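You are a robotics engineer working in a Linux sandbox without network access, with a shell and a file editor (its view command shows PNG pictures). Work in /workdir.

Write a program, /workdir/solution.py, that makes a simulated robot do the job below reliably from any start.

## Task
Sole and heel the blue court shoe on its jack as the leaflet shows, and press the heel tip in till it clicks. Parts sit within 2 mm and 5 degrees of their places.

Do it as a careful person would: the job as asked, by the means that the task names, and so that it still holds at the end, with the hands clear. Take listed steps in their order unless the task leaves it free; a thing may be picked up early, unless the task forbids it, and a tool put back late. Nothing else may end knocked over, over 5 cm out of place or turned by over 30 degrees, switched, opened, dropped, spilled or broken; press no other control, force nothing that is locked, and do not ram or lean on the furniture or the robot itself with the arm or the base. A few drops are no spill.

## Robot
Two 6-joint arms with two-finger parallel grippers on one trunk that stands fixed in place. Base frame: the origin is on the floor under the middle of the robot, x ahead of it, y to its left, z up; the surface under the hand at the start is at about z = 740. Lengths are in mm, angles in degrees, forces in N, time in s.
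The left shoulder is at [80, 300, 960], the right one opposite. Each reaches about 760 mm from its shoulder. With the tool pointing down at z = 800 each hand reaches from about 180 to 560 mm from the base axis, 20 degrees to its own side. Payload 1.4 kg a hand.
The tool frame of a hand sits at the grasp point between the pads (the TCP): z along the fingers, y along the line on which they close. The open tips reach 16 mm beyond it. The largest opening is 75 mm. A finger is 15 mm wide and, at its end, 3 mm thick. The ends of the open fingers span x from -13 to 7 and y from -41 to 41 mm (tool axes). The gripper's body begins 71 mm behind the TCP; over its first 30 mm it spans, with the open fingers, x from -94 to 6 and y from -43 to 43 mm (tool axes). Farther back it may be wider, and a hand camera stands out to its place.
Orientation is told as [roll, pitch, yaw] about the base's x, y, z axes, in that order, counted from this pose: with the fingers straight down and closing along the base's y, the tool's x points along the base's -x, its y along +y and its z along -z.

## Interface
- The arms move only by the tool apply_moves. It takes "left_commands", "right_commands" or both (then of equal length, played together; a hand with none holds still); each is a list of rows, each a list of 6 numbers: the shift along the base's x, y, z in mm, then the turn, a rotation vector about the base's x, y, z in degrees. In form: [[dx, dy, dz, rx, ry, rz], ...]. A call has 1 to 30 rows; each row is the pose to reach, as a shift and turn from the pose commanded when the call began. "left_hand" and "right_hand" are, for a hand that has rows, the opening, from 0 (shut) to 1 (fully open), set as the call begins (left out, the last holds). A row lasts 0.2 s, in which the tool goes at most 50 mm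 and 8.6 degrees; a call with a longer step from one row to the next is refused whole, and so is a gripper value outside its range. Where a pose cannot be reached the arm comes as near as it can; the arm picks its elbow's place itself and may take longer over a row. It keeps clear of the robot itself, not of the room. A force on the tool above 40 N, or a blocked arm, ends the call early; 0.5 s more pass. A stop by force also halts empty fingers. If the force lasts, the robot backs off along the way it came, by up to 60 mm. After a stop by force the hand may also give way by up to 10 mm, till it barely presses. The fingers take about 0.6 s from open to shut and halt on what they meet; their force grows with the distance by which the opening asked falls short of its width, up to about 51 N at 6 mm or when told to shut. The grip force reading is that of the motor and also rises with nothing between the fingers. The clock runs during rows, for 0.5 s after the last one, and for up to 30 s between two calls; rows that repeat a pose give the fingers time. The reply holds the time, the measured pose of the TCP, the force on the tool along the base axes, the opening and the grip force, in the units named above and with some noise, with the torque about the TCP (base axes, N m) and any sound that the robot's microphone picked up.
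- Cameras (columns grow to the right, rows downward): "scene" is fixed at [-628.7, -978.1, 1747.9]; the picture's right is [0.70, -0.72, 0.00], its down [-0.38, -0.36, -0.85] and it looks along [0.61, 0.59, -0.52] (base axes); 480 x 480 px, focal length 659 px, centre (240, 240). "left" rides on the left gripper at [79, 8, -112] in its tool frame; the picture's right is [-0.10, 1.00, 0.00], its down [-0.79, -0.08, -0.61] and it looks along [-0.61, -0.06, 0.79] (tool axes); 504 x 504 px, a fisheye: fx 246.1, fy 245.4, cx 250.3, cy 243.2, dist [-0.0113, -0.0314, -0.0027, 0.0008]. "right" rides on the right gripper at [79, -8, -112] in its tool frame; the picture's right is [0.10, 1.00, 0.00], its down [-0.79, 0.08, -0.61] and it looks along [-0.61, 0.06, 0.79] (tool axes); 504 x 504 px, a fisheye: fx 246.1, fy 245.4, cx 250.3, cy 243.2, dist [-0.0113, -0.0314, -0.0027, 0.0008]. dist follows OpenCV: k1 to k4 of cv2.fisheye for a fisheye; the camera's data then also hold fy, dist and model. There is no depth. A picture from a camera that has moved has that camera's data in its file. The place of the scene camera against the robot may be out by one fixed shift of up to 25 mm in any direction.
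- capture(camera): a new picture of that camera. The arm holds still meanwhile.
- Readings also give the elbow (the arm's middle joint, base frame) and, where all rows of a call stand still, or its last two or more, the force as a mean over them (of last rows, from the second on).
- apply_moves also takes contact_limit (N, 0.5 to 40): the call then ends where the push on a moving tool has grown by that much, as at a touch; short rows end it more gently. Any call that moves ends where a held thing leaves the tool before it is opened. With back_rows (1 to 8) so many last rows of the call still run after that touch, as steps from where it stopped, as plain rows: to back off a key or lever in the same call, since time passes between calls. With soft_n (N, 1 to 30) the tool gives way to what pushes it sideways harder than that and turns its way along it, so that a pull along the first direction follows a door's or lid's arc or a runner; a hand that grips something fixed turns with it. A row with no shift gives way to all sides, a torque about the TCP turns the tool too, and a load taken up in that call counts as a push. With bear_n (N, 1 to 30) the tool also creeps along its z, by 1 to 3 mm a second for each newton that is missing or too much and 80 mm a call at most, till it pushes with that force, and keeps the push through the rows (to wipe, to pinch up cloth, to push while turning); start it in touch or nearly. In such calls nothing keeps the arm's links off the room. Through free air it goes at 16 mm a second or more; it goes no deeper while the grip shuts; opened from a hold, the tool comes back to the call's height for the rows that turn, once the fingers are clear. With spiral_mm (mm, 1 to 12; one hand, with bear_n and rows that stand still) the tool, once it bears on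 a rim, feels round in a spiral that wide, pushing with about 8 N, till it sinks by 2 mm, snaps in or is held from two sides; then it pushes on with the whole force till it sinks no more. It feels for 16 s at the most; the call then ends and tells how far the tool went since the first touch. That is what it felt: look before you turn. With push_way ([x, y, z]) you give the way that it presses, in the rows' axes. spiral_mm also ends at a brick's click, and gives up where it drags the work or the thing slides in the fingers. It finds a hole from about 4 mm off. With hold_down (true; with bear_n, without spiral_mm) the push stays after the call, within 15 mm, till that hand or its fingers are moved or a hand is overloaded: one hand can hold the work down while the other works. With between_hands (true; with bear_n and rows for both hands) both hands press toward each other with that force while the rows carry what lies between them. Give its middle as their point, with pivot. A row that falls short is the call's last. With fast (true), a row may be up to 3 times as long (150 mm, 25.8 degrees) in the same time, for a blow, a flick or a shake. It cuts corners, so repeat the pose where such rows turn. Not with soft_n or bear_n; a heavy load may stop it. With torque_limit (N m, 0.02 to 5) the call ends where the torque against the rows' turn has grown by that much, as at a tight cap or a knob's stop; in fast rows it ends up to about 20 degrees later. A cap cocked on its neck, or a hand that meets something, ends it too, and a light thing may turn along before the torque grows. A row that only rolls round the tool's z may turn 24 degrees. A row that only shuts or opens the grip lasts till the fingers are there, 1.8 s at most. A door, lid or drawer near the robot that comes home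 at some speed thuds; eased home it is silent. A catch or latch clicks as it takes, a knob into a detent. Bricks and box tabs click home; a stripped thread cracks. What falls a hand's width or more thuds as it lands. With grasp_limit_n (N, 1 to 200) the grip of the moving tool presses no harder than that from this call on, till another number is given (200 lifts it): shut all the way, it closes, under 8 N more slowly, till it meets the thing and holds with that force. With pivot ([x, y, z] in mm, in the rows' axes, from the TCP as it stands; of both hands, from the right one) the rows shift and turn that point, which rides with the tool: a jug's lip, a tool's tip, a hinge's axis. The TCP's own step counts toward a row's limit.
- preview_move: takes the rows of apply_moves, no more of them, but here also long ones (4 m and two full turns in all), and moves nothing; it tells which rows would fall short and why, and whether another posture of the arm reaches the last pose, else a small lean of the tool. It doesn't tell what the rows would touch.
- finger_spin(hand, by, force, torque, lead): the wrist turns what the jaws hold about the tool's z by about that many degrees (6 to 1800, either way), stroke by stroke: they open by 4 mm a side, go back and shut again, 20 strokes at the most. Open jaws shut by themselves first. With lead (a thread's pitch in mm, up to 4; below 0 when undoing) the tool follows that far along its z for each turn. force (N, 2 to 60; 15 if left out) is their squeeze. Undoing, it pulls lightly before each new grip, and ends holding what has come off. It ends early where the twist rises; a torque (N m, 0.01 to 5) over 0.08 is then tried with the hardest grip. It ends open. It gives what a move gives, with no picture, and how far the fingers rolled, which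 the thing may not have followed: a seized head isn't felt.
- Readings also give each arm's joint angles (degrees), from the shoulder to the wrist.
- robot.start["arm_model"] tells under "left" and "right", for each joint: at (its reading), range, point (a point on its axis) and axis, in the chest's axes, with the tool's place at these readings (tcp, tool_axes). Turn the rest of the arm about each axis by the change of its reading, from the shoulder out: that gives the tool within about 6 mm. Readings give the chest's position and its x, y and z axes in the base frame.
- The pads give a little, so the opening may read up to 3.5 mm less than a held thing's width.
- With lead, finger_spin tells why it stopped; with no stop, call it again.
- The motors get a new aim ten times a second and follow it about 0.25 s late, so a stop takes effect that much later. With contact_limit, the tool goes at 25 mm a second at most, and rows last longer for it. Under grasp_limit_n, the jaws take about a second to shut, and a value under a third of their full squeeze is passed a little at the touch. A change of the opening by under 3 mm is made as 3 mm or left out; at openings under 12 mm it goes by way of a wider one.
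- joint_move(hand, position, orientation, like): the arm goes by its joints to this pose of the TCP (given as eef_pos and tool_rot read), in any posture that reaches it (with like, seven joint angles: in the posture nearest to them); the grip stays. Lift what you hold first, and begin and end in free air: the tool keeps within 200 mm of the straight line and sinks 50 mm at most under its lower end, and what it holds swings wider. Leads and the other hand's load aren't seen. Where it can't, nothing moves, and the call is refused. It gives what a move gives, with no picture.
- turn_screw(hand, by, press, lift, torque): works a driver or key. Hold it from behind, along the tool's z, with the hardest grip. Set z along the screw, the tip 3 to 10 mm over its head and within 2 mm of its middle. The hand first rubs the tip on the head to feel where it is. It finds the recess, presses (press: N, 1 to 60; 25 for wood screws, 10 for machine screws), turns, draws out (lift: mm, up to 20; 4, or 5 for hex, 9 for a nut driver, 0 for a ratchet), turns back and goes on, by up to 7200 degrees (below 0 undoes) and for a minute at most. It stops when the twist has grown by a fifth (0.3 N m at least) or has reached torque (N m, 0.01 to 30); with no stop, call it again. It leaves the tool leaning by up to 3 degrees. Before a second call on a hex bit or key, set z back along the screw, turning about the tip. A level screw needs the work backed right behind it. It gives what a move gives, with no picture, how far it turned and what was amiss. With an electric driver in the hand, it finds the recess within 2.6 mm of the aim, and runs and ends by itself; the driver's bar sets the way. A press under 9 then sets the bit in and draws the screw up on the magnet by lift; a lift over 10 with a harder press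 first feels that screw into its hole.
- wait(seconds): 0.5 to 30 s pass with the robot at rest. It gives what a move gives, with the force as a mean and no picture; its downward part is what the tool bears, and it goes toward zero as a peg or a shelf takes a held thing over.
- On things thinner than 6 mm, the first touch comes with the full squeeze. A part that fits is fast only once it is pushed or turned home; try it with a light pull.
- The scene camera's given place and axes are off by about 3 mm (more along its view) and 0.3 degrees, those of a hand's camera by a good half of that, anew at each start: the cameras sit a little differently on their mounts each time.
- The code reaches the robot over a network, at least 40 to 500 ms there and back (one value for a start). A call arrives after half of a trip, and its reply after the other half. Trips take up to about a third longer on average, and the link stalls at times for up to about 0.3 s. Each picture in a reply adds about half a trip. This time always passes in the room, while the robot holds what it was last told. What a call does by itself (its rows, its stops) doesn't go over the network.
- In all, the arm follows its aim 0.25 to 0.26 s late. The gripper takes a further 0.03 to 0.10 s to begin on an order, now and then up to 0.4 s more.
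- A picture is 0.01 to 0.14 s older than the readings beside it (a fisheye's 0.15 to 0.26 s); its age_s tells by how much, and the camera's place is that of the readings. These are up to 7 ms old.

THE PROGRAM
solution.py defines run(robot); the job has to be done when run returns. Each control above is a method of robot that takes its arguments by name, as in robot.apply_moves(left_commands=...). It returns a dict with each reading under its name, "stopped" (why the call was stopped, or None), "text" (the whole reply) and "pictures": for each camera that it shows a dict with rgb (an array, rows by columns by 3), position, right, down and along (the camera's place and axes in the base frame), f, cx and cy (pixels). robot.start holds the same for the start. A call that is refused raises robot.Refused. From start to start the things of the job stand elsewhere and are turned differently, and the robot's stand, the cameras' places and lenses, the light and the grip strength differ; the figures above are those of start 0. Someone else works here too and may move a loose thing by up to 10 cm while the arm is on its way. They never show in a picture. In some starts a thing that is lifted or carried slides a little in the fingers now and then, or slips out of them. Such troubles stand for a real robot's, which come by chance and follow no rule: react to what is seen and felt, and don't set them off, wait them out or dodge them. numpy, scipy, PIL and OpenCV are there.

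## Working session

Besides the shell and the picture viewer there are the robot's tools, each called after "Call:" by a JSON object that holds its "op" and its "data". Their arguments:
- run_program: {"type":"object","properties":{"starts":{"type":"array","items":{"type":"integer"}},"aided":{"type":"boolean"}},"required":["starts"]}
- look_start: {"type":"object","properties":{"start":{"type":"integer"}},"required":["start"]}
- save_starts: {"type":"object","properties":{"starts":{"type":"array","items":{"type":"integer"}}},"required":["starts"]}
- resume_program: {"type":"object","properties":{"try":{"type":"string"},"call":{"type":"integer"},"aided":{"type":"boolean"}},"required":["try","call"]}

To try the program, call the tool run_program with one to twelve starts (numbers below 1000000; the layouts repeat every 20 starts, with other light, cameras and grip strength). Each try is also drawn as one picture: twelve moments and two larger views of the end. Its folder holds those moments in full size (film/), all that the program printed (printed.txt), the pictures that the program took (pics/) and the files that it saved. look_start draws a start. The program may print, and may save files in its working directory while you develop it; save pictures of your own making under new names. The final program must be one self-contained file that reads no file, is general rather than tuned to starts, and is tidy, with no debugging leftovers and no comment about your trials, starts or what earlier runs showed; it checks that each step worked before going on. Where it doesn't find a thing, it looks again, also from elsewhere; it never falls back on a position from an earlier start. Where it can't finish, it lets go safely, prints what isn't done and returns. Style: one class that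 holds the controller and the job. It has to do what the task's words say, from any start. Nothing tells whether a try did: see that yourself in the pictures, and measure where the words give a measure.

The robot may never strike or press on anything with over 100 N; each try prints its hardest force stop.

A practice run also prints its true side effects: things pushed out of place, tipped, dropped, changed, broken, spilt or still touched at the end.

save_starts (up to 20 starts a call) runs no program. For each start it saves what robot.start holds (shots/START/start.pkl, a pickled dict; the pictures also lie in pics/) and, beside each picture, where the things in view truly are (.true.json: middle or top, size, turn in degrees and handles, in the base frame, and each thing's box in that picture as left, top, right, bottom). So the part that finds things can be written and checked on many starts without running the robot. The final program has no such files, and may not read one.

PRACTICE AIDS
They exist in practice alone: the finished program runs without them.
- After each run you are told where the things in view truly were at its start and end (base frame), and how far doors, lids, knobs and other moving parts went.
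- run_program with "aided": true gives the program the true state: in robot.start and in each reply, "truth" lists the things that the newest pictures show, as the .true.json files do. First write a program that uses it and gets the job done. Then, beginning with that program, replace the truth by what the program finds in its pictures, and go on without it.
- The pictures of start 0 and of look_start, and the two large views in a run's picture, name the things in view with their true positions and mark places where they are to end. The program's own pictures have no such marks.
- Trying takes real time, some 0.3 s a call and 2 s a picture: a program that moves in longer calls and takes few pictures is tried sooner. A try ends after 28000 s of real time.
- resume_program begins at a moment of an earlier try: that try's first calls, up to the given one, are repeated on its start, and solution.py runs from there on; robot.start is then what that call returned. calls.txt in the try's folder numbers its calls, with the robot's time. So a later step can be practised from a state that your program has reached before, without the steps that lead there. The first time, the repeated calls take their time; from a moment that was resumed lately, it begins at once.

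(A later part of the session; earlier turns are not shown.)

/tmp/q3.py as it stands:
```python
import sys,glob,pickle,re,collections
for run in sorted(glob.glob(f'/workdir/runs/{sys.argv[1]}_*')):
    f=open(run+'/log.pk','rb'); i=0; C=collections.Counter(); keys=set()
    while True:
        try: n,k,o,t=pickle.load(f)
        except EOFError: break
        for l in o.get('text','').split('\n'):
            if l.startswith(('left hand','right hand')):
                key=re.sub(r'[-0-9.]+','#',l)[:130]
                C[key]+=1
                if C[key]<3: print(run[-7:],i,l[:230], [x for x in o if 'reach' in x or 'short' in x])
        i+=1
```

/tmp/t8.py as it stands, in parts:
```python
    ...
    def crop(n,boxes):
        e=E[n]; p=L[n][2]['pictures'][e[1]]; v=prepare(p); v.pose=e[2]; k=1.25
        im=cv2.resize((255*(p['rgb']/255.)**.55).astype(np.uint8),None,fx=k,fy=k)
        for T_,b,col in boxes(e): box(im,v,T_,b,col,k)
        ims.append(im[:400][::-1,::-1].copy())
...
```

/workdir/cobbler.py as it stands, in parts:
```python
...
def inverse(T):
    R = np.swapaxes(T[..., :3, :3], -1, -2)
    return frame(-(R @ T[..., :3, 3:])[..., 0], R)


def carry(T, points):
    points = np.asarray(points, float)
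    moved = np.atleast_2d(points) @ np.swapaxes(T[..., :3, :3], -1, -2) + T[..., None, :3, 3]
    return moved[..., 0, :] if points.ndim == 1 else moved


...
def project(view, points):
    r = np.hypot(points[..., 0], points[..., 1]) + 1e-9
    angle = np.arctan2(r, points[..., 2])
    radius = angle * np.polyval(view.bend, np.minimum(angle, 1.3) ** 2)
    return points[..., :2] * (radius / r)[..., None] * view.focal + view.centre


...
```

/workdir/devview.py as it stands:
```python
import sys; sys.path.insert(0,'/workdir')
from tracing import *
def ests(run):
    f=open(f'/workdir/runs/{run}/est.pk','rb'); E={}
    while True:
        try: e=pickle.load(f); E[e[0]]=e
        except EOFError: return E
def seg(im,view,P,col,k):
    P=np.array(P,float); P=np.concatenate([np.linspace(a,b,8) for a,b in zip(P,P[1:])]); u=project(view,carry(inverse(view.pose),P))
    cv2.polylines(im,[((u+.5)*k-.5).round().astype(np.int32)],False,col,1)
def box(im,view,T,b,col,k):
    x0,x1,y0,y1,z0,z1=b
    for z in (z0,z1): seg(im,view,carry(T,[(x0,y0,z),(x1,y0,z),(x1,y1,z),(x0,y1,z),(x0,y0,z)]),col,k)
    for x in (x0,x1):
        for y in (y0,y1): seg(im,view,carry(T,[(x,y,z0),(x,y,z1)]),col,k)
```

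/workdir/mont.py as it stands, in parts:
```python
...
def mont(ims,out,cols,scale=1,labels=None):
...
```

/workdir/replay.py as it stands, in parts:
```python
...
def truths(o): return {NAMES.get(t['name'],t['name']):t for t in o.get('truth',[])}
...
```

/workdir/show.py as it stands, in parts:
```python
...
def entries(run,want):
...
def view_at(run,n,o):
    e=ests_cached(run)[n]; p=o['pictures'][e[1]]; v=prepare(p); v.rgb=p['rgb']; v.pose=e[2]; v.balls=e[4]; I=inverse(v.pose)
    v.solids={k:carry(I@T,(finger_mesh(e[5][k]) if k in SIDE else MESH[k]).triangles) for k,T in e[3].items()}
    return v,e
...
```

Call:
{"op": "run_program", "data": {"starts": [61,62,66,67,69,70,71,72,73,76,77,79], "aided": true}}

```text
start 61: the program ran to its end; ended at 670 s after 399 calls; force stops 0; side effects: none; picture: runs/019_start61/film.png
truly, at the start (base frame, mm): steel shank middle [412.0, 174.0, 779.0], turned 177.0 degrees; leather sole middle [369.0, 97.0, 782.0], turned 177.0 degrees; cork filler middle [301.0, -170.0, 759.0], turned 175.0 degrees; rubber tread middle [431.0, -180.0, 760.0], turned 175.0 degrees; block heel middle [435.0, -269.0, 764.0], turned 175.0 degrees; heel plate middle [361.0, -263.0, 759.0], turned 175.0 degrees; heel tip middle [248.0, -245.0, 755.0], turned -47.0 degrees; white strap middle [385.0, -355.0, 744.0]; white strap end middle [473.0, -354.0, 746.0], turned -90.0 degrees; parts board middle [366.0, -215.0, 752.0], turned -95.0 degrees; tagged party shoe middle [340.0, 400.0, 760.0], turned -2.0 degrees; white strap end middle [297.0, -354.0, 746.0], turned -90.0 degrees; black strap middle [385.0, -414.0, 743.0]; black strap end middle [496.0, -414.0, 746.0], turned -90.0 degrees; black strap end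 middle [274.0, -414.0, 746.0], turned -90.0 degrees; sole rest middle [370.0, 122.0, 770.0], turned 177.0 degrees
truly, at the end (base frame, mm): leather sole middle [375.0, -29.0, 869.0], turned -180.0 degrees; rubber tread middle [301.0, -28.0, 892.0], turned -180.0 degrees; block heel middle [466.0, -30.0, 867.0], turned -180.0 degrees; heel plate middle [466.0, -30.0, 884.0], turned -180.0 degrees; heel tip middle [466.0, -30.0, 884.0], turned -180.0 degrees; white strap end middle [303.0, -354.0, 746.0], turned -91.0 degrees; tagged party shoe middle [340.0, 400.0, 760.0], turned -2.0 degrees; white strap middle [390.0, -355.0, 744.0]; parts board middle [366.0, -215.0, 752.0], turned -95.0 degrees; black strap middle [385.0, -414.0, 743.0]; black strap end middle [274.0, -414.0, 746.0], turned -90.0 degrees; white strap end middle [478.0, -354.0, 746.0], turned -89.0 degrees; sole rest middle [370.0, 122.0, 770.0], turned 177.0 degrees; black strap end middle [496.0, -414.0, 746.0], turned -90.0 degrees; unsoled court shoe middle [375.0, -29.0, 830.0], turned 180.0 degrees; cork sandal sole middle [385.0, -519.0, 760.0], turned 0.0 degrees
truly, parts that move: pink shoe box right lid wing turns from 90 (shut) to 0 (open) degrees: 0 at the start, 0 to 0 on the way, 0 at the end; pink shoe box right back ear turns from 90 (shut) to 0 (open) degrees: 0 at the start, 0 to 0 on the way, 0 at the end; pink shoe box right inner wall turns from 90 (shut) to 0 (open) degrees: 0 at the start, 0 to 0 on the way, 0 at the end; pink shoe box right wall top turns from 90 (shut) to 0 (open) degrees: 0 at the start, 0 to 0 on the way, 0 at the end; pink shoe box lid turns from 90 (shut) to 0 (open) degrees: -0 at the start, -0 to -0 on the way, -0 at the end; pink shoe box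 tuck flap turns from 90 (shut) to 0 (open) degrees: -0 at the start, -0 to -0 on the way, -0 at the end; pink shoe box back wall turns from 90 (shut) to 0 (open) degrees: -0 at the start, -0 to -0 on the way, -0 at the end
Trying again: the tip is not seen where it was.
Trying again: the tip is not seen where it was.
Trying again: the tip is not seen where it was.
The shoe is soled and heeled, and the tip has clicked home.

start 62: the program ran to its end; ended at 840 s after 489 calls; force stops 0; side effects: none; picture: runs/019_start62/film.png
truly, at the start (base frame, mm): steel shank middle [500.0, 305.0, 779.0], turned -177.0 degrees; leather sole middle [464.0, 224.0, 782.0], turned -177.0 degrees; cork filler middle [389.0, -41.0, 759.0], turned 179.0 degrees; rubber tread middle [519.0, -42.0, 760.0], turned 179.0 degrees; block heel middle [571.0, -199.0, 756.0], turned 7.0 degrees; heel plate middle [455.0, -129.0, 759.0], turned 179.0 degrees; heel tip middle [326.0, -113.0, 748.0], turned 78.0 degrees; black strap end middle [374.0, -314.0, 746.0], turned -90.0 degrees; white strap end middle [397.0, -254.0, 746.0], turned -90.0 degrees; sole rest middle [463.0, 250.0, 770.0], turned -177.0 degrees; black strap middle [485.0, -314.0, 743.0]; white strap middle [485.0, -255.0, 744.0]; cork sandal sole middle [485.0, -419.0, 760.0], turned 0.0 degrees; white strap end middle [573.0, -254.0, 746.0], turned -90.0 degrees; tagged party shoe middle [440.0, 500.0, 760.0], turned -2.0 degrees; black strap end middle [596.0, -314.0, 746.0], turned -90.0 degrees
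truly, at the end (base frame, mm): leather sole middle [475.0, 71.0, 869.0], turned -179.0 degrees; rubber tread middle [401.0, 73.0, 892.0], turned -180.0 degrees; block heel middle [566.0, 71.0, 867.0], turned -179.0 degrees; heel plate middle [566.0, 71.0, 884.0], turned -177.0 degrees; heel tip middle [566.0, 71.0, 884.0], turned 180.0 degrees; black strap end middle [374.0, -314.0, 746.0], turned -90.0 degrees; white strap end middle [397.0, -254.0, 746.0], turned -90.0 degrees; sole rest middle [463.0, 249.0, 770.0], turned -178.0 degrees; black strap middle [485.0, -314.0, 743.0]; white strap middle [485.0, -255.0, 744.0]; cork sandal sole middle [485.0, -419.0, 760.0], turned 0.0 degrees; unsoled court shoe middle [475.0, 71.0, 830.0], turned -180.0 degrees; tagged party shoe middle [440.0, 500.0, 760.0], turned -2.0 degrees; white strap end middle [573.0, -254.0, 746.0], turned -90.0 degrees; pink shoe box right inner wall middle [248.0, 526.0, 741.0], turned to 0.0 degrees (shut 90.0, open 0.0); black strap end middle [596.0, -314.0, 746.0], turned -90.0 degrees
truly, parts that move: pink shoe box right inner wall turns from 90 (shut) to 0 (open) degrees: 0 at the start, 0 to 0 on the way, 0 at the end; pink shoe box right wall top turns from 90 (shut) to 0 (open) degrees: 0 at the start, 0 to 0 on the way, 0 at the end; pink shoe box right back ear turns from 90 (shut) to 0 (open) degrees: 0 at the start, 0 to 0 on the way, 0 at the end; pink shoe box right outer wall turns from 90 (shut) to 0 (open) degrees: 0 at the start, 0 to 0 on the way, 0 at the end
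The shoe is soled and heeled, and the tip has clicked home.

start 66: the program ran to its end; ended at 1030 s after 534 calls; force stops 0; side effects: none; picture: runs/019_start66/film.png
truly, at the start (base frame, mm): steel shank middle [553.0, 273.0, 779.0], turned -176.0 degrees; leather sole middle [520.0, 192.0, 782.0], turned -176.0 degrees; cork filler middle [452.0, -28.0, 759.0], turned 176.0 degrees; rubber tread middle [582.0, -36.0, 760.0], turned 176.0 degrees; block heel middle [463.0, -206.0, 756.0], turned 54.0 degrees; heel plate middle [513.0, -120.0, 759.0], turned 176.0 degrees; heel tip middle [560.0, -213.0, 748.0], turned 70.0 degrees; black strap end middle [424.0, -314.0, 746.0], turned -90.0 degrees; white strap end middle [447.0, -254.0, 746.0], turned -90.0 degrees; black strap middle [535.0, -314.0, 743.0]; sole rest middle [518.0, 217.0, 770.0], turned -176.0 degrees; white strap middle [535.0, -255.0, 744.0]; cork sandal sole middle [535.0, -419.0, 760.0], turned 0.0 degrees; tagged party shoe middle [490.0, 500.0, 760.0], turned -2.0 degrees; white strap end middle [623.0, -254.0, 746.0], turned -90.0 degrees; unsoled court shoe middle [525.0, 71.0, 830.0], turned -180.0 degrees
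truly, at the end (base frame, mm): leather sole middle [525.0, 71.0, 869.0], turned 180.0 degrees; rubber tread middle [452.0, 73.0, 892.0], turned 180.0 degrees; block heel middle [616.0, 70.0, 867.0], turned 180.0 degrees; heel plate middle [616.0, 70.0, 884.0], turned 180.0 degrees; heel tip middle [616.0, 70.0, 884.0], turned 179.0 degrees; black strap end middle [424.0, -314.0, 746.0], turned -90.0 degrees; white strap end middle [447.0, -254.0, 746.0], turned -90.0 degrees; sole rest middle [518.0, 217.0, 770.0], turned -176.0 degrees; black strap middle [535.0, -314.0, 743.0]; white strap middle [535.0, -255.0, 744.0]; cork sandal sole middle [535.0, -419.0, 760.0], turned 0.0 degrees; tagged party shoe middle [490.0, 500.0, 760.0], turned -2.0 degrees; unsoled court shoe middle [525.0, 71.0, 830.0], turned 180.0 degrees; white strap end middle [623.0, -254.0, 746.0], turned -90.0 degrees; parts board middle [516.0, -71.0, 752.0], turned -94.0 degrees; black strap end middle [646.0, -314.0, 746.0], turned -90.0 degrees
truly, parts that move: pink shoe box right inner wall turns from 90 (shut) to 0 (open) degrees: 0 at the start, 0 to 0 on the way, 0 at the end; pink shoe box right wall top turns from 90 (shut) to 0 (open) degrees: 0 at the start, 0 to 0 on the way, 0 at the end; pink shoe box right outer wall turns from 90 (shut) to 0 (open) degrees: 0 at the start, 0 to 0 on the way, 0 at the end; pink shoe box right back ear turns from 90 (shut) to 0 (open) degrees: 0 at the start, 0 to 0 on the way, 0 at the end; pink shoe box right lid wing turns from 90 (shut) to 0 (open) degrees: 0 at the start, 0 to 0 on the way, 0 at the end; pink shoe box right front ear turns from 90 (shut) to 0 (open) degrees: -0 at the start, -0 to -0 on the way, -0 at the end
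Trying again: the tip does not go on.
The shoe is soled and heeled, and the tip has clicked home.

start 67: the program ran to its end; ended at 1214 s after 617 calls; force stops 0; side effects: none; picture: runs/019_start67/film.png
truly, at the start (base frame, mm): steel shank middle [507.0, 192.0, 779.0], turned 177.0 degrees; leather sole middle [463.0, 116.0, 782.0], turned 177.0 degrees; cork filler middle [407.0, -148.0, 759.0], turned -180.0 degrees; rubber tread middle [537.0, -148.0, 760.0], turned -180.0 degrees; block heel middle [554.0, -312.0, 756.0], turned 166.0 degrees; heel plate middle [474.0, -236.0, 759.0], turned -180.0 degrees; heel tip middle [560.0, -247.0, 756.0], turned -175.0 degrees; white strap end middle [397.0, -354.0, 746.0], turned -90.0 degrees; tagged party shoe middle [440.0, 400.0, 760.0], turned -2.0 degrees; white strap middle [485.0, -355.0, 744.0]; black strap end middle [374.0, -414.0, 746.0], turned -90.0 degrees; parts board middle [475.0, -188.0, 752.0], turned -90.0 degrees; black strap middle [485.0, -414.0, 743.0]; sole rest middle [464.0, 141.0, 770.0], turned 177.0 degrees; white strap end middle [573.0, -354.0, 746.0], turned -90.0 degrees; pink shoe box right inner wall middle [248.0, 426.0, 741.0], turned to 0.0 degrees (shut 90.0, open 0.0)
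truly, at the end (base frame, mm): leather sole middle [476.0, -29.0, 869.0], turned -180.0 degrees; rubber tread middle [402.0, -28.0, 892.0], turned -180.0 degrees; block heel middle [566.0, -30.0, 867.0], turned 180.0 degrees; heel plate middle [567.0, -30.0, 884.0], turned -180.0 degrees; heel tip middle [552.0, -249.0, 756.0], turned -178.0 degrees; white strap end middle [397.0, -354.0, 746.0], turned -90.0 degrees; black strap end middle [374.0, -414.0, 746.0], turned -90.0 degrees; tagged party shoe middle [440.0, 400.0, 760.0], turned -2.0 degrees; white strap middle [485.0, -355.0, 744.0]; pink shoe box right inner wall middle [248.0, 426.0, 741.0], turned to 0.0 degrees (shut 90.0, open 0.0); parts board middle [475.0, -188.0, 752.0], turned -90.0 degrees; black strap middle [485.0, -414.0, 743.0]; sole rest middle [464.0, 141.0, 770.0], turned 177.0 degrees; white strap end middle [573.0, -354.0, 746.0], turned -90.0 degrees; pink shoe box right lid wing middle [449.0, 514.0, 741.0], turned to 0.0 degrees (shut 90.0, open 0.0); unsoled court shoe middle [475.0, -29.0, 830.0], turned -180.0 degrees
truly, parts that move: pink shoe box right inner wall turns from 90 (shut) to 0 (open) degrees: 0 at the start, 0 to 0 on the way, 0 at the end; pink shoe box right wall top turns from 90 (shut) to 0 (open) degrees: 0 at the start, 0 to 0 on the way, 0 at the end; pink shoe box right back ear turns from 90 (shut) to 0 (open) degrees: 0 at the start, 0 to 0 on the way, 0 at the end; pink shoe box right outer wall turns from 90 (shut) to 0 (open) degrees: 0 at the start, 0 to 0 on the way, 0 at the end; pink shoe box right lid wing turns from 90 (shut) to 0 (open) degrees: 0 at the start, 0 to 0 on the way, 0 at the end; pink shoe box lid turns from 90 (shut) to 0 (open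) degrees: -0 at the start, -0 to -0 on the way, -0 at the end; pink shoe box tuck flap turns from 90 (shut) to 0 (open) degrees: -0 at the start, -0 to -0 on the way, -0 at the end; pink shoe box right front ear turns from 90 (shut) to 0 (open) degrees: -0 at the start, -0 to -0 on the way, -0 at the end
Trying again: the shank is not seen where it was.
Trying again: the shank is not seen where it was.
Trying again: the shank is not seen where it was.
Trying again: the shank has left the fingers.
The tip is nowhere to be seen.
Not done: tip.

start 69: the program ran to its end; ended at 652 s after 351 calls; force stops 0; side effects: none; picture: runs/019_start69/film.png
truly, at the start (base frame, mm): steel shank middle [459.0, 324.0, 779.0], turned -178.0 degrees; leather sole middle [423.0, 244.0, 782.0], turned -178.0 degrees; cork filler middle [357.0, 2.0, 759.0], turned -180.0 degrees; rubber tread middle [487.0, 2.0, 760.0], turned -180.0 degrees; block heel middle [367.0, -151.0, 756.0], turned -99.0 degrees; heel plate middle [424.0, -86.0, 759.0], turned -180.0 degrees; heel tip middle [325.0, -61.0, 757.0], turned 8.0 degrees; sole rest middle [422.0, 269.0, 770.0], turned -178.0 degrees; cork sandal sole middle [435.0, -369.0, 760.0], turned 0.0 degrees; black strap middle [435.0, -264.0, 743.0]; black strap end middle [324.0, -264.0, 746.0], turned -90.0 degrees; white strap middle [435.0, -205.0, 744.0]; white strap end middle [347.0, -204.0, 746.0], turned -90.0 degrees; unsoled court shoe middle [425.0, 121.0, 830.0], turned -180.0 degrees; black strap end middle [546.0, -264.0, 746.0], turned -90.0 degrees; white strap end middle [523.0, -204.0, 746.0], turned -90.0 degrees
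truly, at the end (base frame, mm): leather sole middle [425.0, 121.0, 869.0], turned 180.0 degrees; rubber tread middle [351.0, 123.0, 893.0], turned 180.0 degrees; block heel middle [516.0, 120.0, 867.0], turned 180.0 degrees; heel plate middle [517.0, 119.0, 884.0], turned 180.0 degrees; heel tip middle [516.0, 119.0, 884.0], turned 180.0 degrees; black strap end middle [324.0, -264.0, 746.0], turned -90.0 degrees; sole rest middle [422.0, 269.0, 770.0], turned -178.0 degrees; white strap end middle [347.0, -204.0, 746.0], turned -90.0 degrees; unsoled court shoe middle [425.0, 121.0, 830.0], turned 180.0 degrees; cork sandal sole middle [435.0, -369.0, 760.0], turned 0.0 degrees; black strap middle [435.0, -264.0, 743.0]; white strap middle [435.0, -205.0, 744.0]; white strap end middle [523.0, -204.0, 746.0], turned -90.0 degrees; black strap end middle [546.0, -264.0, 746.0], turned -90.0 degrees; tagged party shoe middle [390.0, 550.0, 760.0], turned -2.0 degrees; parts board middle [425.0, -38.0, 752.0], turned -90.0 degrees
truly, parts that move: pink shoe box right inner wall turns from 90 (shut) to 0 (open) degrees: 0 at the start, 0 to 0 on the way, 0 at the end
Trying again: the tread does not seem to sit right.
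The shoe is soled and heeled, and the tip has clicked home.

start 70: the program ran to its end; ended at 738 s after 393 calls; force stops 0; side effects: none; picture: runs/019_start70/film.png
truly, at the start (base frame, mm): steel shank middle [397.0, 199.0, 779.0], turned -175.0 degrees; leather sole middle [366.0, 117.0, 782.0], turned -175.0 degrees; cork filler middle [307.0, -148.0, 759.0], turned 180.0 degrees; rubber tread middle [437.0, -148.0, 760.0], turned 180.0 degrees; block heel middle [310.0, -305.0, 756.0], turned -1.0 degrees; heel plate middle [374.0, -236.0, 759.0], turned 180.0 degrees; heel tip middle [323.0, -223.0, 757.0], turned -96.0 degrees; white strap middle [385.0, -355.0, 744.0]; white strap end middle [473.0, -354.0, 746.0], turned -90.0 degrees; tagged party shoe middle [340.0, 400.0, 760.0], turned -2.0 degrees; white strap end middle [297.0, -354.0, 746.0], turned -90.0 degrees; black strap middle [385.0, -414.0, 743.0]; parts board middle [375.0, -188.0, 752.0], turned -90.0 degrees; black strap end middle [496.0, -414.0, 746.0], turned -90.0 degrees; sole rest middle [363.0, 142.0, 770.0], turned -175.0 degrees; black strap end middle [274.0, -414.0, 746.0], turned -90.0 degrees
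truly, at the end (base frame, mm): leather sole middle [376.0, -29.0, 869.0], turned -180.0 degrees; rubber tread middle [301.0, -28.0, 892.0], turned -180.0 degrees; block heel middle [466.0, -30.0, 867.0], turned 180.0 degrees; heel plate middle [467.0, -30.0, 884.0], turned 180.0 degrees; heel tip middle [466.0, -30.0, 884.0], turned 180.0 degrees; white strap middle [385.0, -355.0, 744.0]; white strap end middle [297.0, -354.0, 746.0], turned -90.0 degrees; tagged party shoe middle [340.0, 400.0, 760.0], turned -2.0 degrees; parts board middle [375.0, -188.0, 752.0], turned -90.0 degrees; black strap middle [385.0, -414.0, 743.0]; white strap end middle [473.0, -354.0, 746.0], turned -90.0 degrees; black strap end middle [274.0, -414.0, 746.0], turned -90.0 degrees; sole rest middle [363.0, 142.0, 770.0], turned -175.0 degrees; black strap end middle [496.0, -414.0, 746.0], turned -90.0 degrees; unsoled court shoe middle [375.0, -29.0, 830.0], turned 180.0 degrees; cork sandal sole middle [385.0, -519.0, 760.0], turned 0.0 degrees
truly, parts that move: pink shoe box right lid wing turns from 90 (shut) to 0 (open) degrees: 0 at the start, 0 to 0 on the way, 0 at the end; pink shoe box right back ear turns from 90 (shut) to 0 (open) degrees: 0 at the start, 0 to 0 on the way, 0 at the end; pink shoe box right inner wall turns from 90 (shut) to 0 (open) degrees: 0 at the start, 0 to 0 on the way, 0 at the end; pink shoe box right wall top turns from 90 (shut) to 0 (open) degrees: 0 at the start, 0 to 0 on the way, 0 at the end; pink shoe box right outer wall turns from 90 (shut) to 0 (open) degrees: 0 at the start, 0 to 0 on the way, 0 at the end
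Trying again: the heel is not seen where it was.
The shoe is soled and heeled, and the tip has clicked home.

start 71: the program ran to its end; ended at 639 s after 415 calls; force stops 0; side effects: none; picture: runs/019_start71/film.png
truly, at the start (base frame, mm): steel shank middle [512.0, 260.0, 779.0], turned -180.0 degrees; leather sole middle [473.0, 181.0, 782.0], turned -180.0 degrees; cork filler middle [396.0, -93.0, 759.0], turned 180.0 degrees; rubber tread middle [526.0, -94.0, 760.0], turned 180.0 degrees; block heel middle [534.0, -232.0, 761.0], turned 143.0 degrees; heel plate middle [462.0, -182.0, 759.0], turned 180.0 degrees; heel tip middle [393.0, -228.0, 749.0], turned 19.0 degrees; white strap end middle [397.0, -304.0, 746.0], turned -90.0 degrees; black strap end middle [374.0, -364.0, 746.0], turned -90.0 degrees; white strap middle [485.0, -305.0, 744.0]; black strap middle [485.0, -364.0, 743.0]; sole rest middle [472.0, 207.0, 770.0], turned -180.0 degrees; tagged party shoe middle [440.0, 450.0, 760.0], turned -2.0 degrees; white strap end middle [573.0, -304.0, 746.0], turned -90.0 degrees; cork sandal sole middle [485.0, -469.0, 760.0], turned 0.0 degrees; parts board middle [463.0, -134.0, 752.0], turned -90.0 degrees
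truly, at the end (base frame, mm): leather sole middle [475.0, 21.0, 869.0], turned -179.0 degrees; rubber tread middle [402.0, 23.0, 892.0], turned -179.0 degrees; block heel middle [566.0, 22.0, 867.0], turned -179.0 degrees; heel plate middle [567.0, 21.0, 884.0], turned -179.0 degrees; heel tip middle [566.0, 22.0, 885.0], turned -180.0 degrees; white strap end middle [397.0, -304.0, 746.0], turned -90.0 degrees; black strap end middle [374.0, -364.0, 746.0], turned -90.0 degrees; white strap middle [485.0, -305.0, 744.0]; sole rest middle [474.0, 205.0, 770.0], turned 180.0 degrees; black strap middle [485.0, -364.0, 743.0]; tagged party shoe middle [440.0, 450.0, 760.0], turned -2.0 degrees; parts board middle [463.0, -134.0, 752.0], turned -90.0 degrees; cork sandal sole middle [485.0, -469.0, 760.0], turned 0.0 degrees; white strap end middle [573.0, -304.0, 746.0], turned -90.0 degrees; unsoled court shoe middle [475.0, 21.0, 830.0], turned -179.0 degrees; black strap end middle [596.0, -364.0, 746.0], turned -90.0 degrees
truly, parts that move: pink shoe box right inner wall turns from 90 (shut) to 0 (open) degrees: 0 at the start, 0 to 0 on the way, 0 at the end; pink shoe box right wall top turns from 90 (shut) to 0 (open) degrees: 0 at the start, 0 to 0 on the way, 0 at the end; pink shoe box right back ear turns from 90 (shut) to 0 (open) degrees: 0 at the start, 0 to 0 on the way, 0 at the end; pink shoe box right outer wall turns from 90 (shut) to 0 (open) degrees: 0 at the start, 0 to 0 on the way, 0 at the end; pink shoe box right lid wing turns from 90 (shut) to 0 (open) degrees: 0 at the start, 0 to 0 on the way, 0 at the end
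The shoe is soled and heeled, and the tip has clicked home.

start 72: the program ran to its end; ended at 897 s after 498 calls; force stops 0; side effects: none; picture: runs/019_start72/film.png
truly, at the start (base frame, mm): steel shank middle [408.0, 238.0, 779.0], turned -180.0 degrees; leather sole middle [368.0, 159.0, 782.0], turned -180.0 degrees; cork filler middle [301.0, -84.0, 759.0], turned -177.0 degrees; rubber tread middle [431.0, -78.0, 760.0], turned -177.0 degrees; block heel middle [447.0, -165.0, 764.0], turned -177.0 degrees; heel plate middle [373.0, -169.0, 759.0], turned -177.0 degrees; heel tip middle [416.0, -281.0, 748.0], turned 3.0 degrees; white strap middle [385.0, -305.0, 744.0]; black strap middle [385.0, -364.0, 743.0]; white strap end middle [473.0, -304.0, 746.0], turned -90.0 degrees; white strap end middle [297.0, -304.0, 746.0], turned -90.0 degrees; black strap end middle [496.0, -364.0, 746.0], turned -90.0 degrees; sole rest middle [368.0, 184.0, 770.0], turned -180.0 degrees; black strap end middle [274.0, -364.0, 746.0], turned -90.0 degrees; tagged party shoe middle [340.0, 450.0, 760.0], turned -2.0 degrees; cork sandal sole middle [385.0, -469.0, 760.0], turned 0.0 degrees
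truly, at the end (base frame, mm): leather sole middle [376.0, 21.0, 869.0], turned 180.0 degrees; rubber tread middle [301.0, 23.0, 893.0], turned -180.0 degrees; block heel middle [466.0, 20.0, 867.0], turned 180.0 degrees; heel plate middle [466.0, 19.0, 884.0], turned 180.0 degrees; heel tip middle [466.0, 20.0, 884.0], turned 179.0 degrees; white strap end middle [297.0, -302.0, 746.0], turned -90.0 degrees; white strap middle [385.0, -302.0, 744.0]; black strap middle [385.0, -364.0, 743.0]; black strap end middle [274.0, -364.0, 746.0], turned -90.0 degrees; sole rest middle [368.0, 184.0, 770.0], turned -180.0 degrees; white strap end middle [473.0, -297.0, 746.0], turned -87.0 degrees; tagged party shoe middle [340.0, 450.0, 760.0], turned -2.0 degrees; black strap end middle [496.0, -364.0, 746.0], turned -90.0 degrees; cork sandal sole middle [385.0, -469.0, 760.0], turned 0.0 degrees; parts board middle [371.0, -121.0, 752.0], turned -87.0 degrees; unsoled court shoe middle [375.0, 21.0, 830.0], turned 180.0 degrees
truly, parts that move: pink shoe box right inner wall turns from 90 (shut) to 0 (open) degrees: 0 at the start, 0 to 0 on the way, 0 at the end; pink shoe box right lid wing turns from 90 (shut) to 0 (open) degrees: 0 at the start, 0 to 0 on the way, 0 at the end; pink shoe box right back ear turns from 90 (shut) to 0 (open) degrees: 0 at the start, 0 to 0 on the way, 0 at the end; pink shoe box right wall top turns from 90 (shut) to 0 (open) degrees: 0 at the start, 0 to 0 on the way, 0 at the end
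Trying again: the plate does not seem to sit right.
Trying again: the right hand does not get there.
Trying again: the tip has not clicked.
The shoe is soled and heeled, and the tip has clicked home.

start 73: the program ran to its end; ended at 653 s after 415 calls; force stops 0; side effects: none; picture: runs/019_start73/film.png
truly, at the start (base frame, mm): steel shank middle [465.0, 223.0, 779.0], turned 180.0 degrees; leather sole middle [425.0, 145.0, 782.0], turned 180.0 degrees; cork filler middle [357.0, -98.0, 759.0], turned 180.0 degrees; rubber tread middle [487.0, -98.0, 760.0], turned 180.0 degrees; block heel middle [488.0, -251.0, 756.0], turned 13.0 degrees; heel plate middle [424.0, -186.0, 759.0], turned -180.0 degrees; heel tip middle [345.0, -268.0, 748.0], turned 11.0 degrees; white strap middle [435.0, -305.0, 744.0]; white strap end middle [347.0, -304.0, 746.0], turned -90.0 degrees; black strap middle [435.0, -364.0, 743.0]; black strap end middle [324.0, -364.0, 746.0], turned -90.0 degrees; white strap end middle [523.0, -304.0, 746.0], turned -90.0 degrees; sole rest middle [425.0, 170.0, 770.0], turned -180.0 degrees; tagged party shoe middle [390.0, 450.0, 760.0], turned -2.0 degrees; black strap end middle [546.0, -364.0, 746.0], turned -90.0 degrees; parts board middle [425.0, -138.0, 752.0], turned -90.0 degrees
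truly, at the end (base frame, mm): leather sole middle [425.0, 20.0, 869.0], turned 180.0 degrees; rubber tread middle [351.0, 23.0, 893.0], turned 180.0 degrees; block heel middle [516.0, 19.0, 867.0], turned 180.0 degrees; heel plate middle [517.0, 19.0, 884.0], turned 180.0 degrees; heel tip middle [516.0, 19.0, 884.0], turned -180.0 degrees; white strap end middle [347.0, -304.0, 746.0], turned -90.0 degrees; black strap end middle [324.0, -364.0, 746.0], turned -90.0 degrees; white strap middle [435.0, -305.0, 744.0]; black strap middle [435.0, -364.0, 743.0]; sole rest middle [427.0, 170.0, 770.0], turned 180.0 degrees; tagged party shoe middle [390.0, 450.0, 760.0], turned -2.0 degrees; white strap end middle [523.0, -304.0, 746.0], turned -90.0 degrees; parts board middle [425.0, -138.0, 752.0], turned -90.0 degrees; cork sandal sole middle [435.0, -469.0, 760.0], turned 0.0 degrees; black strap end middle [546.0, -364.0, 746.0], turned -90.0 degrees; unsoled court shoe middle [425.0, 21.0, 830.0], turned 180.0 degrees
truly, parts that move: pink shoe box right inner wall turns from 90 (shut) to 0 (open) degrees: 0 at the start, 0 to 0 on the way, 0 at the end; pink shoe box right back ear turns from 90 (shut) to 0 (open) degrees: 0 at the start, 0 to 0 on the way, 0 at the end; pink shoe box right wall top turns from 90 (shut) to 0 (open) degrees: 0 at the start, 0 to 0 on the way, 0 at the end; pink shoe box right lid wing turns from 90 (shut) to 0 (open) degrees: 0 at the start, 0 to 0 on the way, 0 at the end; pink shoe box right outer wall turns from 90 (shut) to 0 (open) degrees: 0 at the start, 0 to 0 on the way, 0 at the end
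Trying again: the left arm was stopped on its way.
The shoe is soled and heeled, and the tip has clicked home.

start 76: the program ran to its end; ended at 727 s after 492 calls; force stops 0; side effects: none; picture: runs/019_start76/film.png
truly, at the start (base frame, mm): steel shank middle [454.0, 225.0, 779.0], turned 178.0 degrees; leather sole middle [412.0, 147.0, 782.0], turned 178.0 degrees; cork filler middle [357.0, -98.0, 759.0], turned -180.0 degrees; rubber tread middle [487.0, -98.0, 760.0], turned -180.0 degrees; block heel middle [500.0, -243.0, 760.0], turned 137.0 degrees; heel plate middle [424.0, -186.0, 759.0], turned -180.0 degrees; heel tip middle [390.0, -241.0, 748.0], turned 4.0 degrees; white strap middle [435.0, -305.0, 744.0]; white strap end middle [347.0, -304.0, 746.0], turned -90.0 degrees; black strap middle [435.0, -364.0, 743.0]; black strap end middle [324.0, -364.0, 746.0], turned -90.0 degrees; white strap end middle [523.0, -304.0, 746.0], turned -90.0 degrees; sole rest middle [413.0, 172.0, 770.0], turned 178.0 degrees; tagged party shoe middle [390.0, 450.0, 760.0], turned -2.0 degrees; black strap end middle [546.0, -364.0, 746.0], turned -90.0 degrees; cork sandal sole middle [435.0, -469.0, 760.0], turned 0.0 degrees
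truly, at the end (base frame, mm): leather sole middle [426.0, 21.0, 869.0], turned -180.0 degrees; rubber tread middle [352.0, 23.0, 892.0], turned -180.0 degrees; block heel middle [516.0, 21.0, 867.0], turned -180.0 degrees; heel plate middle [517.0, 20.0, 884.0], turned 180.0 degrees; heel tip middle [516.0, 20.0, 884.0], turned -180.0 degrees; white strap end middle [347.0, -304.0, 746.0], turned -90.0 degrees; black strap end middle [324.0, -364.0, 746.0], turned -90.0 degrees; white strap middle [435.0, -305.0, 744.0]; black strap middle [435.0, -364.0, 743.0]; tagged party shoe middle [390.0, 450.0, 760.0], turned -2.0 degrees; sole rest middle [413.0, 172.0, 770.0], turned 178.0 degrees; white strap end middle [523.0, -304.0, 746.0], turned -90.0 degrees; parts board middle [424.0, -137.0, 752.0], turned -90.0 degrees; cork sandal sole middle [435.0, -469.0, 760.0], turned 0.0 degrees; black strap end middle [546.0, -364.0, 746.0], turned -90.0 degrees; unsoled court shoe middle [425.0, 21.0, 830.0], turned -180.0 degrees
truly, parts that move: pink shoe box right inner wall turns from 90 (shut) to 0 (open) degrees: 0 at the start, 0 to 0 on the way, 0 at the end; pink shoe box right back ear turns from 90 (shut) to 0 (open) degrees: 0 at the start, 0 to 0 on the way, 0 at the end; pink shoe box right wall top turns from 90 (shut) to 0 (open) degrees: 0 at the start, 0 to 0 on the way, 0 at the end; pink shoe box right lid wing turns from 90 (shut) to 0 (open) degrees: 0 at the start, 0 to 0 on the way, 0 at the end
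Trying again: the left arm was stopped on its way.
The shoe is soled and heeled, and the tip has clicked home.

start 77: the program ran to its end; ended at 1048 s after 542 calls; force stops 0; side effects: none; picture: runs/019_start77/film.png
truly, at the start (base frame, mm): steel shank middle [458.0, 230.0, 779.0], turned 173.0 degrees; leather sole middle [409.0, 157.0, 782.0], turned 173.0 degrees; cork filler middle [357.0, -98.0, 759.0], turned -180.0 degrees; rubber tread middle [487.0, -98.0, 760.0], turned -180.0 degrees; block heel middle [499.0, -186.0, 764.0], turned 180.0 degrees; heel plate middle [424.0, -186.0, 759.0], turned 180.0 degrees; heel tip middle [532.0, -268.0, 748.0], turned -42.0 degrees; white strap middle [435.0, -305.0, 744.0]; white strap end middle [347.0, -304.0, 746.0], turned -90.0 degrees; black strap middle [435.0, -364.0, 743.0]; black strap end middle [324.0, -364.0, 746.0], turned -90.0 degrees; sole rest middle [412.0, 182.0, 770.0], turned 173.0 degrees; white strap end middle [523.0, -304.0, 746.0], turned -90.0 degrees; tagged party shoe middle [390.0, 450.0, 760.0], turned -2.0 degrees; black strap end middle [546.0, -364.0, 746.0], turned -90.0 degrees; cork sandal sole middle [435.0, -469.0, 760.0], turned 0.0 degrees
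truly, at the end (base frame, mm): leather sole middle [426.0, 21.0, 869.0], turned -180.0 degrees; rubber tread middle [352.0, 23.0, 892.0], turned -180.0 degrees; block heel middle [516.0, 21.0, 867.0], turned 180.0 degrees; heel plate middle [517.0, 21.0, 884.0], turned 180.0 degrees; heel tip middle [532.0, -268.0, 748.0], turned -42.0 degrees; white strap end middle [347.0, -304.0, 746.0], turned -90.0 degrees; black strap end middle [324.0, -364.0, 746.0], turned -90.0 degrees; white strap middle [435.0, -305.0, 744.0]; sole rest middle [412.0, 182.0, 770.0], turned 173.0 degrees; black strap middle [435.0, -364.0, 743.0]; tagged party shoe middle [390.0, 450.0, 760.0], turned -2.0 degrees; white strap end middle [523.0, -304.0, 746.0], turned -90.0 degrees; cork sandal sole middle [435.0, -469.0, 760.0], turned 0.0 degrees; parts board middle [425.0, -138.0, 752.0], turned -90.0 degrees; black strap end middle [546.0, -364.0, 746.0], turned -90.0 degrees; unsoled court shoe middle [425.0, 21.0, 830.0], turned -180.0 degrees
truly, parts that move: pink shoe box right inner wall turns from 90 (shut) to 0 (open) degrees: 0 at the start, 0 to 0 on the way, 0 at the end; pink shoe box right back ear turns from 90 (shut) to 0 (open) degrees: 0 at the start, 0 to 0 on the way, 0 at the end; pink shoe box right wall top turns from 90 (shut) to 0 (open) degrees: 0 at the start, 0 to 0 on the way, 0 at the end; pink shoe box right lid wing turns from 90 (shut) to 0 (open) degrees: 0 at the start, 0 to 0 on the way, 0 at the end; pink shoe box right outer wall turns from 90 (shut) to 0 (open) degrees: 0 at the start, 0 to 0 on the way, 0 at the end; pink shoe box lid turns from 90 (shut) to 0 (open) degrees: -0 at the start, -0 to -0 on the way, -0 at the end
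The tip is nowhere to be seen.
Not done: tip.

start 79: the program ran to its end; ended at 614 s after 423 calls; force stops 0; side effects: none; picture: runs/019_start79/film.png
truly, at the start (base frame, mm): steel shank middle [405.0, 190.0, 779.0], turned 176.0 degrees; leather sole middle [359.0, 115.0, 782.0], turned 176.0 degrees; cork filler middle [299.0, -129.0, 759.0], turned 176.0 degrees; rubber tread middle [429.0, -137.0, 760.0], turned 176.0 degrees; block heel middle [435.0, -226.0, 764.0], turned 176.0 degrees; heel plate middle [361.0, -221.0, 759.0], turned 176.0 degrees; heel tip middle [332.0, -314.0, 748.0], turned -70.0 degrees; white strap middle [385.0, -355.0, 744.0]; white strap end middle [473.0, -354.0, 746.0], turned -90.0 degrees; tagged party shoe middle [340.0, 400.0, 760.0], turned -2.0 degrees; white strap end middle [297.0, -354.0, 746.0], turned -90.0 degrees; black strap middle [385.0, -414.0, 743.0]; parts board middle [365.0, -173.0, 752.0], turned -94.0 degrees; black strap end middle [496.0, -414.0, 746.0], turned -90.0 degrees; sole rest middle [361.0, 140.0, 770.0], turned 176.0 degrees; black strap end middle [274.0, -414.0, 746.0], turned -90.0 degrees
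truly, at the end (base frame, mm): leather sole middle [376.0, -30.0, 869.0], turned 179.0 degrees; rubber tread middle [302.0, -28.0, 893.0], turned 179.0 degrees; block heel middle [466.0, -32.0, 867.0], turned 179.0 degrees; heel plate middle [466.0, -33.0, 884.0], turned 179.0 degrees; heel tip middle [466.0, -32.0, 884.0], turned 179.0 degrees; tagged party shoe middle [340.0, 400.0, 760.0], turned -2.0 degrees; white strap end middle [297.0, -354.0, 746.0], turned -90.0 degrees; white strap middle [385.0, -355.0, 744.0]; parts board middle [364.0, -173.0, 752.0], turned -94.0 degrees; black strap middle [385.0, -414.0, 743.0]; black strap end middle [274.0, -414.0, 746.0], turned -90.0 degrees; white strap end middle [473.0, -354.0, 746.0], turned -90.0 degrees; sole rest middle [361.0, 140.0, 770.0], turned 175.0 degrees; black strap end middle [496.0, -414.0, 746.0], turned -90.0 degrees; unsoled court shoe middle [375.0, -29.0, 830.0], turned 179.0 degrees; cork sandal sole middle [385.0, -519.0, 760.0], turned 0.0 degrees
truly, parts that move: pink shoe box right lid wing turns from 90 (shut) to 0 (open) degrees: 0 at the start, 0 to 0 on the way, 0 at the end; pink shoe box right inner wall turns from 90 (shut) to 0 (open) degrees: 0 at the start, 0 to 0 on the way, 0 at the end; pink shoe box right back ear turns from 90 (shut) to 0 (open) degrees: 0 at the start, 0 to 0 on the way, 0 at the end; pink shoe box right wall top turns from 90 (shut) to 0 (open) degrees: 0 at the start, 0 to 0 on the way, 0 at the end; pink shoe box right outer wall turns from 90 (shut) to 0 (open) degrees: 0 at the start, 0 to 0 on the way, 0 at the end; pink shoe box lid turns from 90 (shut) to 0 (open) degrees: -0 at the start, -0 to -0 on the way, -0 at the end; pink shoe box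 tuck flap turns from 90 (shut) to 0 (open) degrees: -0 at the start, -0 to -0 on the way, -0 at the end
Trying again: the right hand does not get there.
Trying again: the left arm was stopped on its way.
Trying again: the right hand does not get there.
Trying again: the tip is not seen where it was.
The shoe is soled and heeled, and the tip has clicked home.
```

```bash
cd /workdir; grep -E "REPLY" runs/019_*/trace.txt | grep -v "'heard: snap'\]" | cut -c10-190; python3 /tmp/q3.py 019 | cut -c1-200; for s in 67 77; do echo == $s; grep -E "identify tip" runs/019_start$s/trace.txt | cut -c1-80 | head -24; grep -E "look" runs/019_start$s/trace.txt | grep "T \[" | tail -1 | cut -c1-120; done
```

```text
start66/trace.txt:525   REPLY ['stopped in row 3 (left hand): the arm was blocked; the commanded pose is now the measured ']
start66/trace.txt:526   REPLY ['heard: snap', 'stopped in row 6 (left hand): the arm was blocked; the commanded pose is now the measured ']
start67/trace.txt:99   REPLY ['stopped in row 2 (left hand): the held thing left the tool; the commanded pose is now the ']
start72/trace.txt:362   REPLY ['the right forearm leant on something, up to 6 N']
start72/trace.txt:374   REPLY ['right hand out of reach, approached as far as the arm can: row 3 (row 3: the arm would mee']
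start72/trace.txt:377   REPLY ['right hand out of reach, approached as far as the arm can: row 1 (row 1: the arm would mee']
start72/trace.txt:378   REPLY ['right hand out of reach, approached as far as the arm can: row 1 (row 1: the arm would mee']
start73/trace.txt:364   REPLY ['left hand out of reach, approached as far as the arm can: row 18 (row 18: the arm would me']
start76/trace.txt:272   REPLY ['right hand out of reach, approached as far as the arm can: row 7 (row 7: the arm would mee']
start76/trace.txt:275   REPLY ['right hand out of reach, approached as far as the arm can: row 2 (row 2: the arm would mee']
start76/trace.txt:278   REPLY ['right hand out of reach, approached as far as the arm can: row 1 (row 1: the arm would mee']
start76/trace.txt:347   REPLY ['left hand out of reach, approached as far as the arm can: row 15 (row 15: the arm would me']
start79/trace.txt:315   REPLY ['right hand out of reach, approached as far as the arm can: row 1 (row 1: the arm would mee']
start79/trace.txt:318   REPLY ['right hand out of reach, approached as far as the arm can: row 1 (row 1: the arm would mee']
start79/trace.txt:320   REPLY ['left hand out of reach, approached as far as the arm can: row 4 (row 4: the arm would meet']
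start79/trace.txt:340   REPLY ['right hand out of reach, approached as far as the arm can: row 7 (row 7: the arm would mee']
start72 374 right hand out of reach, approached as far as the arm can: row 3 (row 3: the arm would meet the other arm; short by 9.0 mm and 9.0 degrees) ['right hand out of reach, approached as far as 
start72 377 right hand out of reach, approached as far as the arm can: row 1 (row 1: the arm would meet the other arm; short by 7.0 mm and 6.0 degrees) ['right hand out of reach, approached as far as 
start73 364 left hand out of reach, approached as far as the arm can: row 18 (row 18: the arm would meet the other arm; short by 8.0 mm and 1.0 degrees) ['left hand out of reach, approached as far as 
start76 272 right hand out of reach, approached as far as the arm can: row 7 (row 7: the arm would meet the other arm; short by 5.0 mm and 0.0 degrees) ['right hand out of reach, approached as far as 
start76 275 right hand out of reach, approached as far as the arm can: row 2 (row 2: the arm would meet the other arm; short by 6.0 mm and 1.0 degrees) ['right hand out of reach, approached as far as 
start76 347 left hand out of reach, approached as far as the arm can: row 15 (row 15: the arm would meet the other arm; short by 5.0 mm and 0.0 degrees) ['left hand out of reach, approached as far as 
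start79 315 right hand out of reach, approached as far as the arm can: row 1 (row 1: the arm would meet the other arm; short by 5.0 mm and 2.0 degrees) ['right hand out of reach, approached as far as 
start79 318 right hand out of reach, approached as far as the arm can: row 1 (row 1: the arm would meet the other arm; short by 13.0 mm and 3.0 degrees) ['right hand out of reach, approached as far as
start79 320 left hand out of reach, approached as far as the arm can: row 4 (row 4: the arm would meet the other arm; short by 10.0 mm and 6.0 degrees) ['left hand out of reach, approached as far as t
== 67
31  identify tip score 0.33/118 at [584 -98 755] t133 h150 2.3s
33  identify tip score 0.43/65 at [657 -336 763] t100 h-110 2.6s
409  identify tip score 0.34/112 at [409 -340 750] t137 h143 1.8s
415  identify tip score 0.47/103 at [623 -198 762] t11 h-79 2.0s
421  identify tip score 0.41/291 at [625 -198 760] t169 h-139 1.7s
427  identify tip score 0.42/160 at [471 -229 756] t27 h85 2.0s
433  identify tip score 0.40/134 at [629 -497 749] t45 h70 2.2s
439  identify tip score 0.31/59 at [556 -41 852] t171 h30 2.2s
445  identify tip score 0.54/91 at [313 -273 758] t95 h-14 1.7s
451  identify tip score 0.17/302 at [314 -272 760] t97 h96 1.6s
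457  identify tip score 0.40/115 at [417 -36 895] t6 h87 2.3s
464  identify tip score 0.41/165 at [544 -17 868] t85 h90 2.1s
470  identify tip score 0.44/123 at [381 -13 904] t62 h126 2.1s
476  identify tip score 0.32/222 at [379 -20 900] t54 h103 2.2s
482  identify tip score 0.40/207 at [557 122 756] t62 h-31 2.1s
488  identify tip score 0.37/155 at [306 209 772] t60 h88 1.8s
494  identify tip score 0.38/151 at [443 245 761] t75 h-91 2.0s
500  identify tip score 0.43/175 at [378 387 755] t83 h-172 2.0s
507  identify tip score 0.51/175 at [557 -246 763] t37 h3 2.0s
513  identify tip score 0.49/302 at [557 -247 762] t36 h4 1.8s
519  identify tip score 0.57/189 at [549 -248 762] t35 h3 2.1s
525  identify tip score 0.51/306 at [549 -249 762] t37 h2 1.7s
531  identify tip score 0.42/122 at [308 -126 754] t68 h86 1.8s
537  identify tip score 0.49/75 at [414 -478 765] t97 h-174 1.6s
616  look l  |  | T [552.0 -249.0 756.0] t34 h2
== 77
31  identify tip score 0.39/143 at [519 -55 759] t41 h-151 2.4s
33  identify tip score 0.34/142 at [444 -89 750] t116 h-172 3.2s
308  identify tip score 0.21/177 at [464 -91 744] t53 h170 2.1s
314  identify tip score 0.32/197 at [530 -125 759] t57 h63 2.1s
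320  identify tip score 0.53/122 at [248 -226 756] t51 h-180 1.9s
326  identify tip score 0.33/273 at [251 -225 751] t63 h-180 1.5s
332  identify tip score 0.62/155 at [530 -265 753] t35 h140 2.4s
338  identify tip score 0.50/281 at [530 -264 753] t34 h139 2.1s
344  identify tip score 0.37/196 at [533 -53 754] t60 h72 2.4s
350  identify tip score 0.48/108 at [250 -385 754] t57 h-179 1.8s
356  identify tip score 0.35/260 at [250 -390 755] t59 h-177 1.5s
362  identify tip score 0.44/168 at [454 -95 755] t136 h-19 2.4s
368  identify tip score 0.28/347 at [446 -90 767] t123 h9 1.8s
375  identify tip score 0.51/138 at [485 29 869] t85 h-180 2.3s
381  identify tip score 0.44/185 at [486 28 868] t85 h2 2.1s
387  identify tip score 0.76/24 at [421 -13 893] t111 h151 1.7s
394  identify tip score 0.35/263 at [427 -21 884] t54 h-173 2.1s
401  identify tip score 0.47/179 at [528 198 752] t49 h83 2.0s
407  identify tip score 0.27/315 at [530 201 750] t52 h84 1.6s
413  identify tip score 0.44/131 at [241 167 756] t37 h-180 1.9s
419  identify tip score 0.38/238 at [246 159 756] t69 h174 1.5s
425  identify tip score 0.51/58 at [351 432 771] t96 h-118 1.5s
431  identify tip score 0.31/307 at [349 435 774] t103 h144 1.4s
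437  identify tip score 0.46/169 at [352 436 755] t93 h-10 2.1s
541  look l  |  | T [532.0 -268.0 748.0] t34 h138
```

```bash
cd /workdir && cat > /tmp/crop.py <<'E'
import sys; sys.path.insert(0,'/workdir')
from show import *
# crop.py run:n,n run:n.. size : crops round the true tip (shifted by the shoe's offset)
ims=[];labels=[]; name=sys.argv[1]; size=int(sys.argv[2])
for arg in sys.argv[3:]:
    run,ns=arg.split(':'); ns=[int(x) for x in ns.split(',')]; O=entries(run,ns)
    for n in ns:
        v,e=view_at(run,n,O[n]); t=truths(O[n]).get(name)
        if t is None: print('no truth',n); continue
        p=project(v,carry(inverse(v.pose),np.array(t['centre'],float))); k=360/size
        A=np.array([[-k,0,180+k*p[0]],[0,-k,180+k*p[1]]]); ims.append(cv2.warpAffine((255*(v.rgb/255.)**.7).astype(np.uint8),A,(360,360),flags=cv2.INTER_CUBIC)); labels.append('%s %d'%(run[-2:],n))
mont(ims,'v/a.png',4,1,labels)
E
python3 /tmp/crop.py tip 150 019_start67:27,507,509,511,513,525 019_start77:29,332,334,336,338,31
```

```text
(no output)
```

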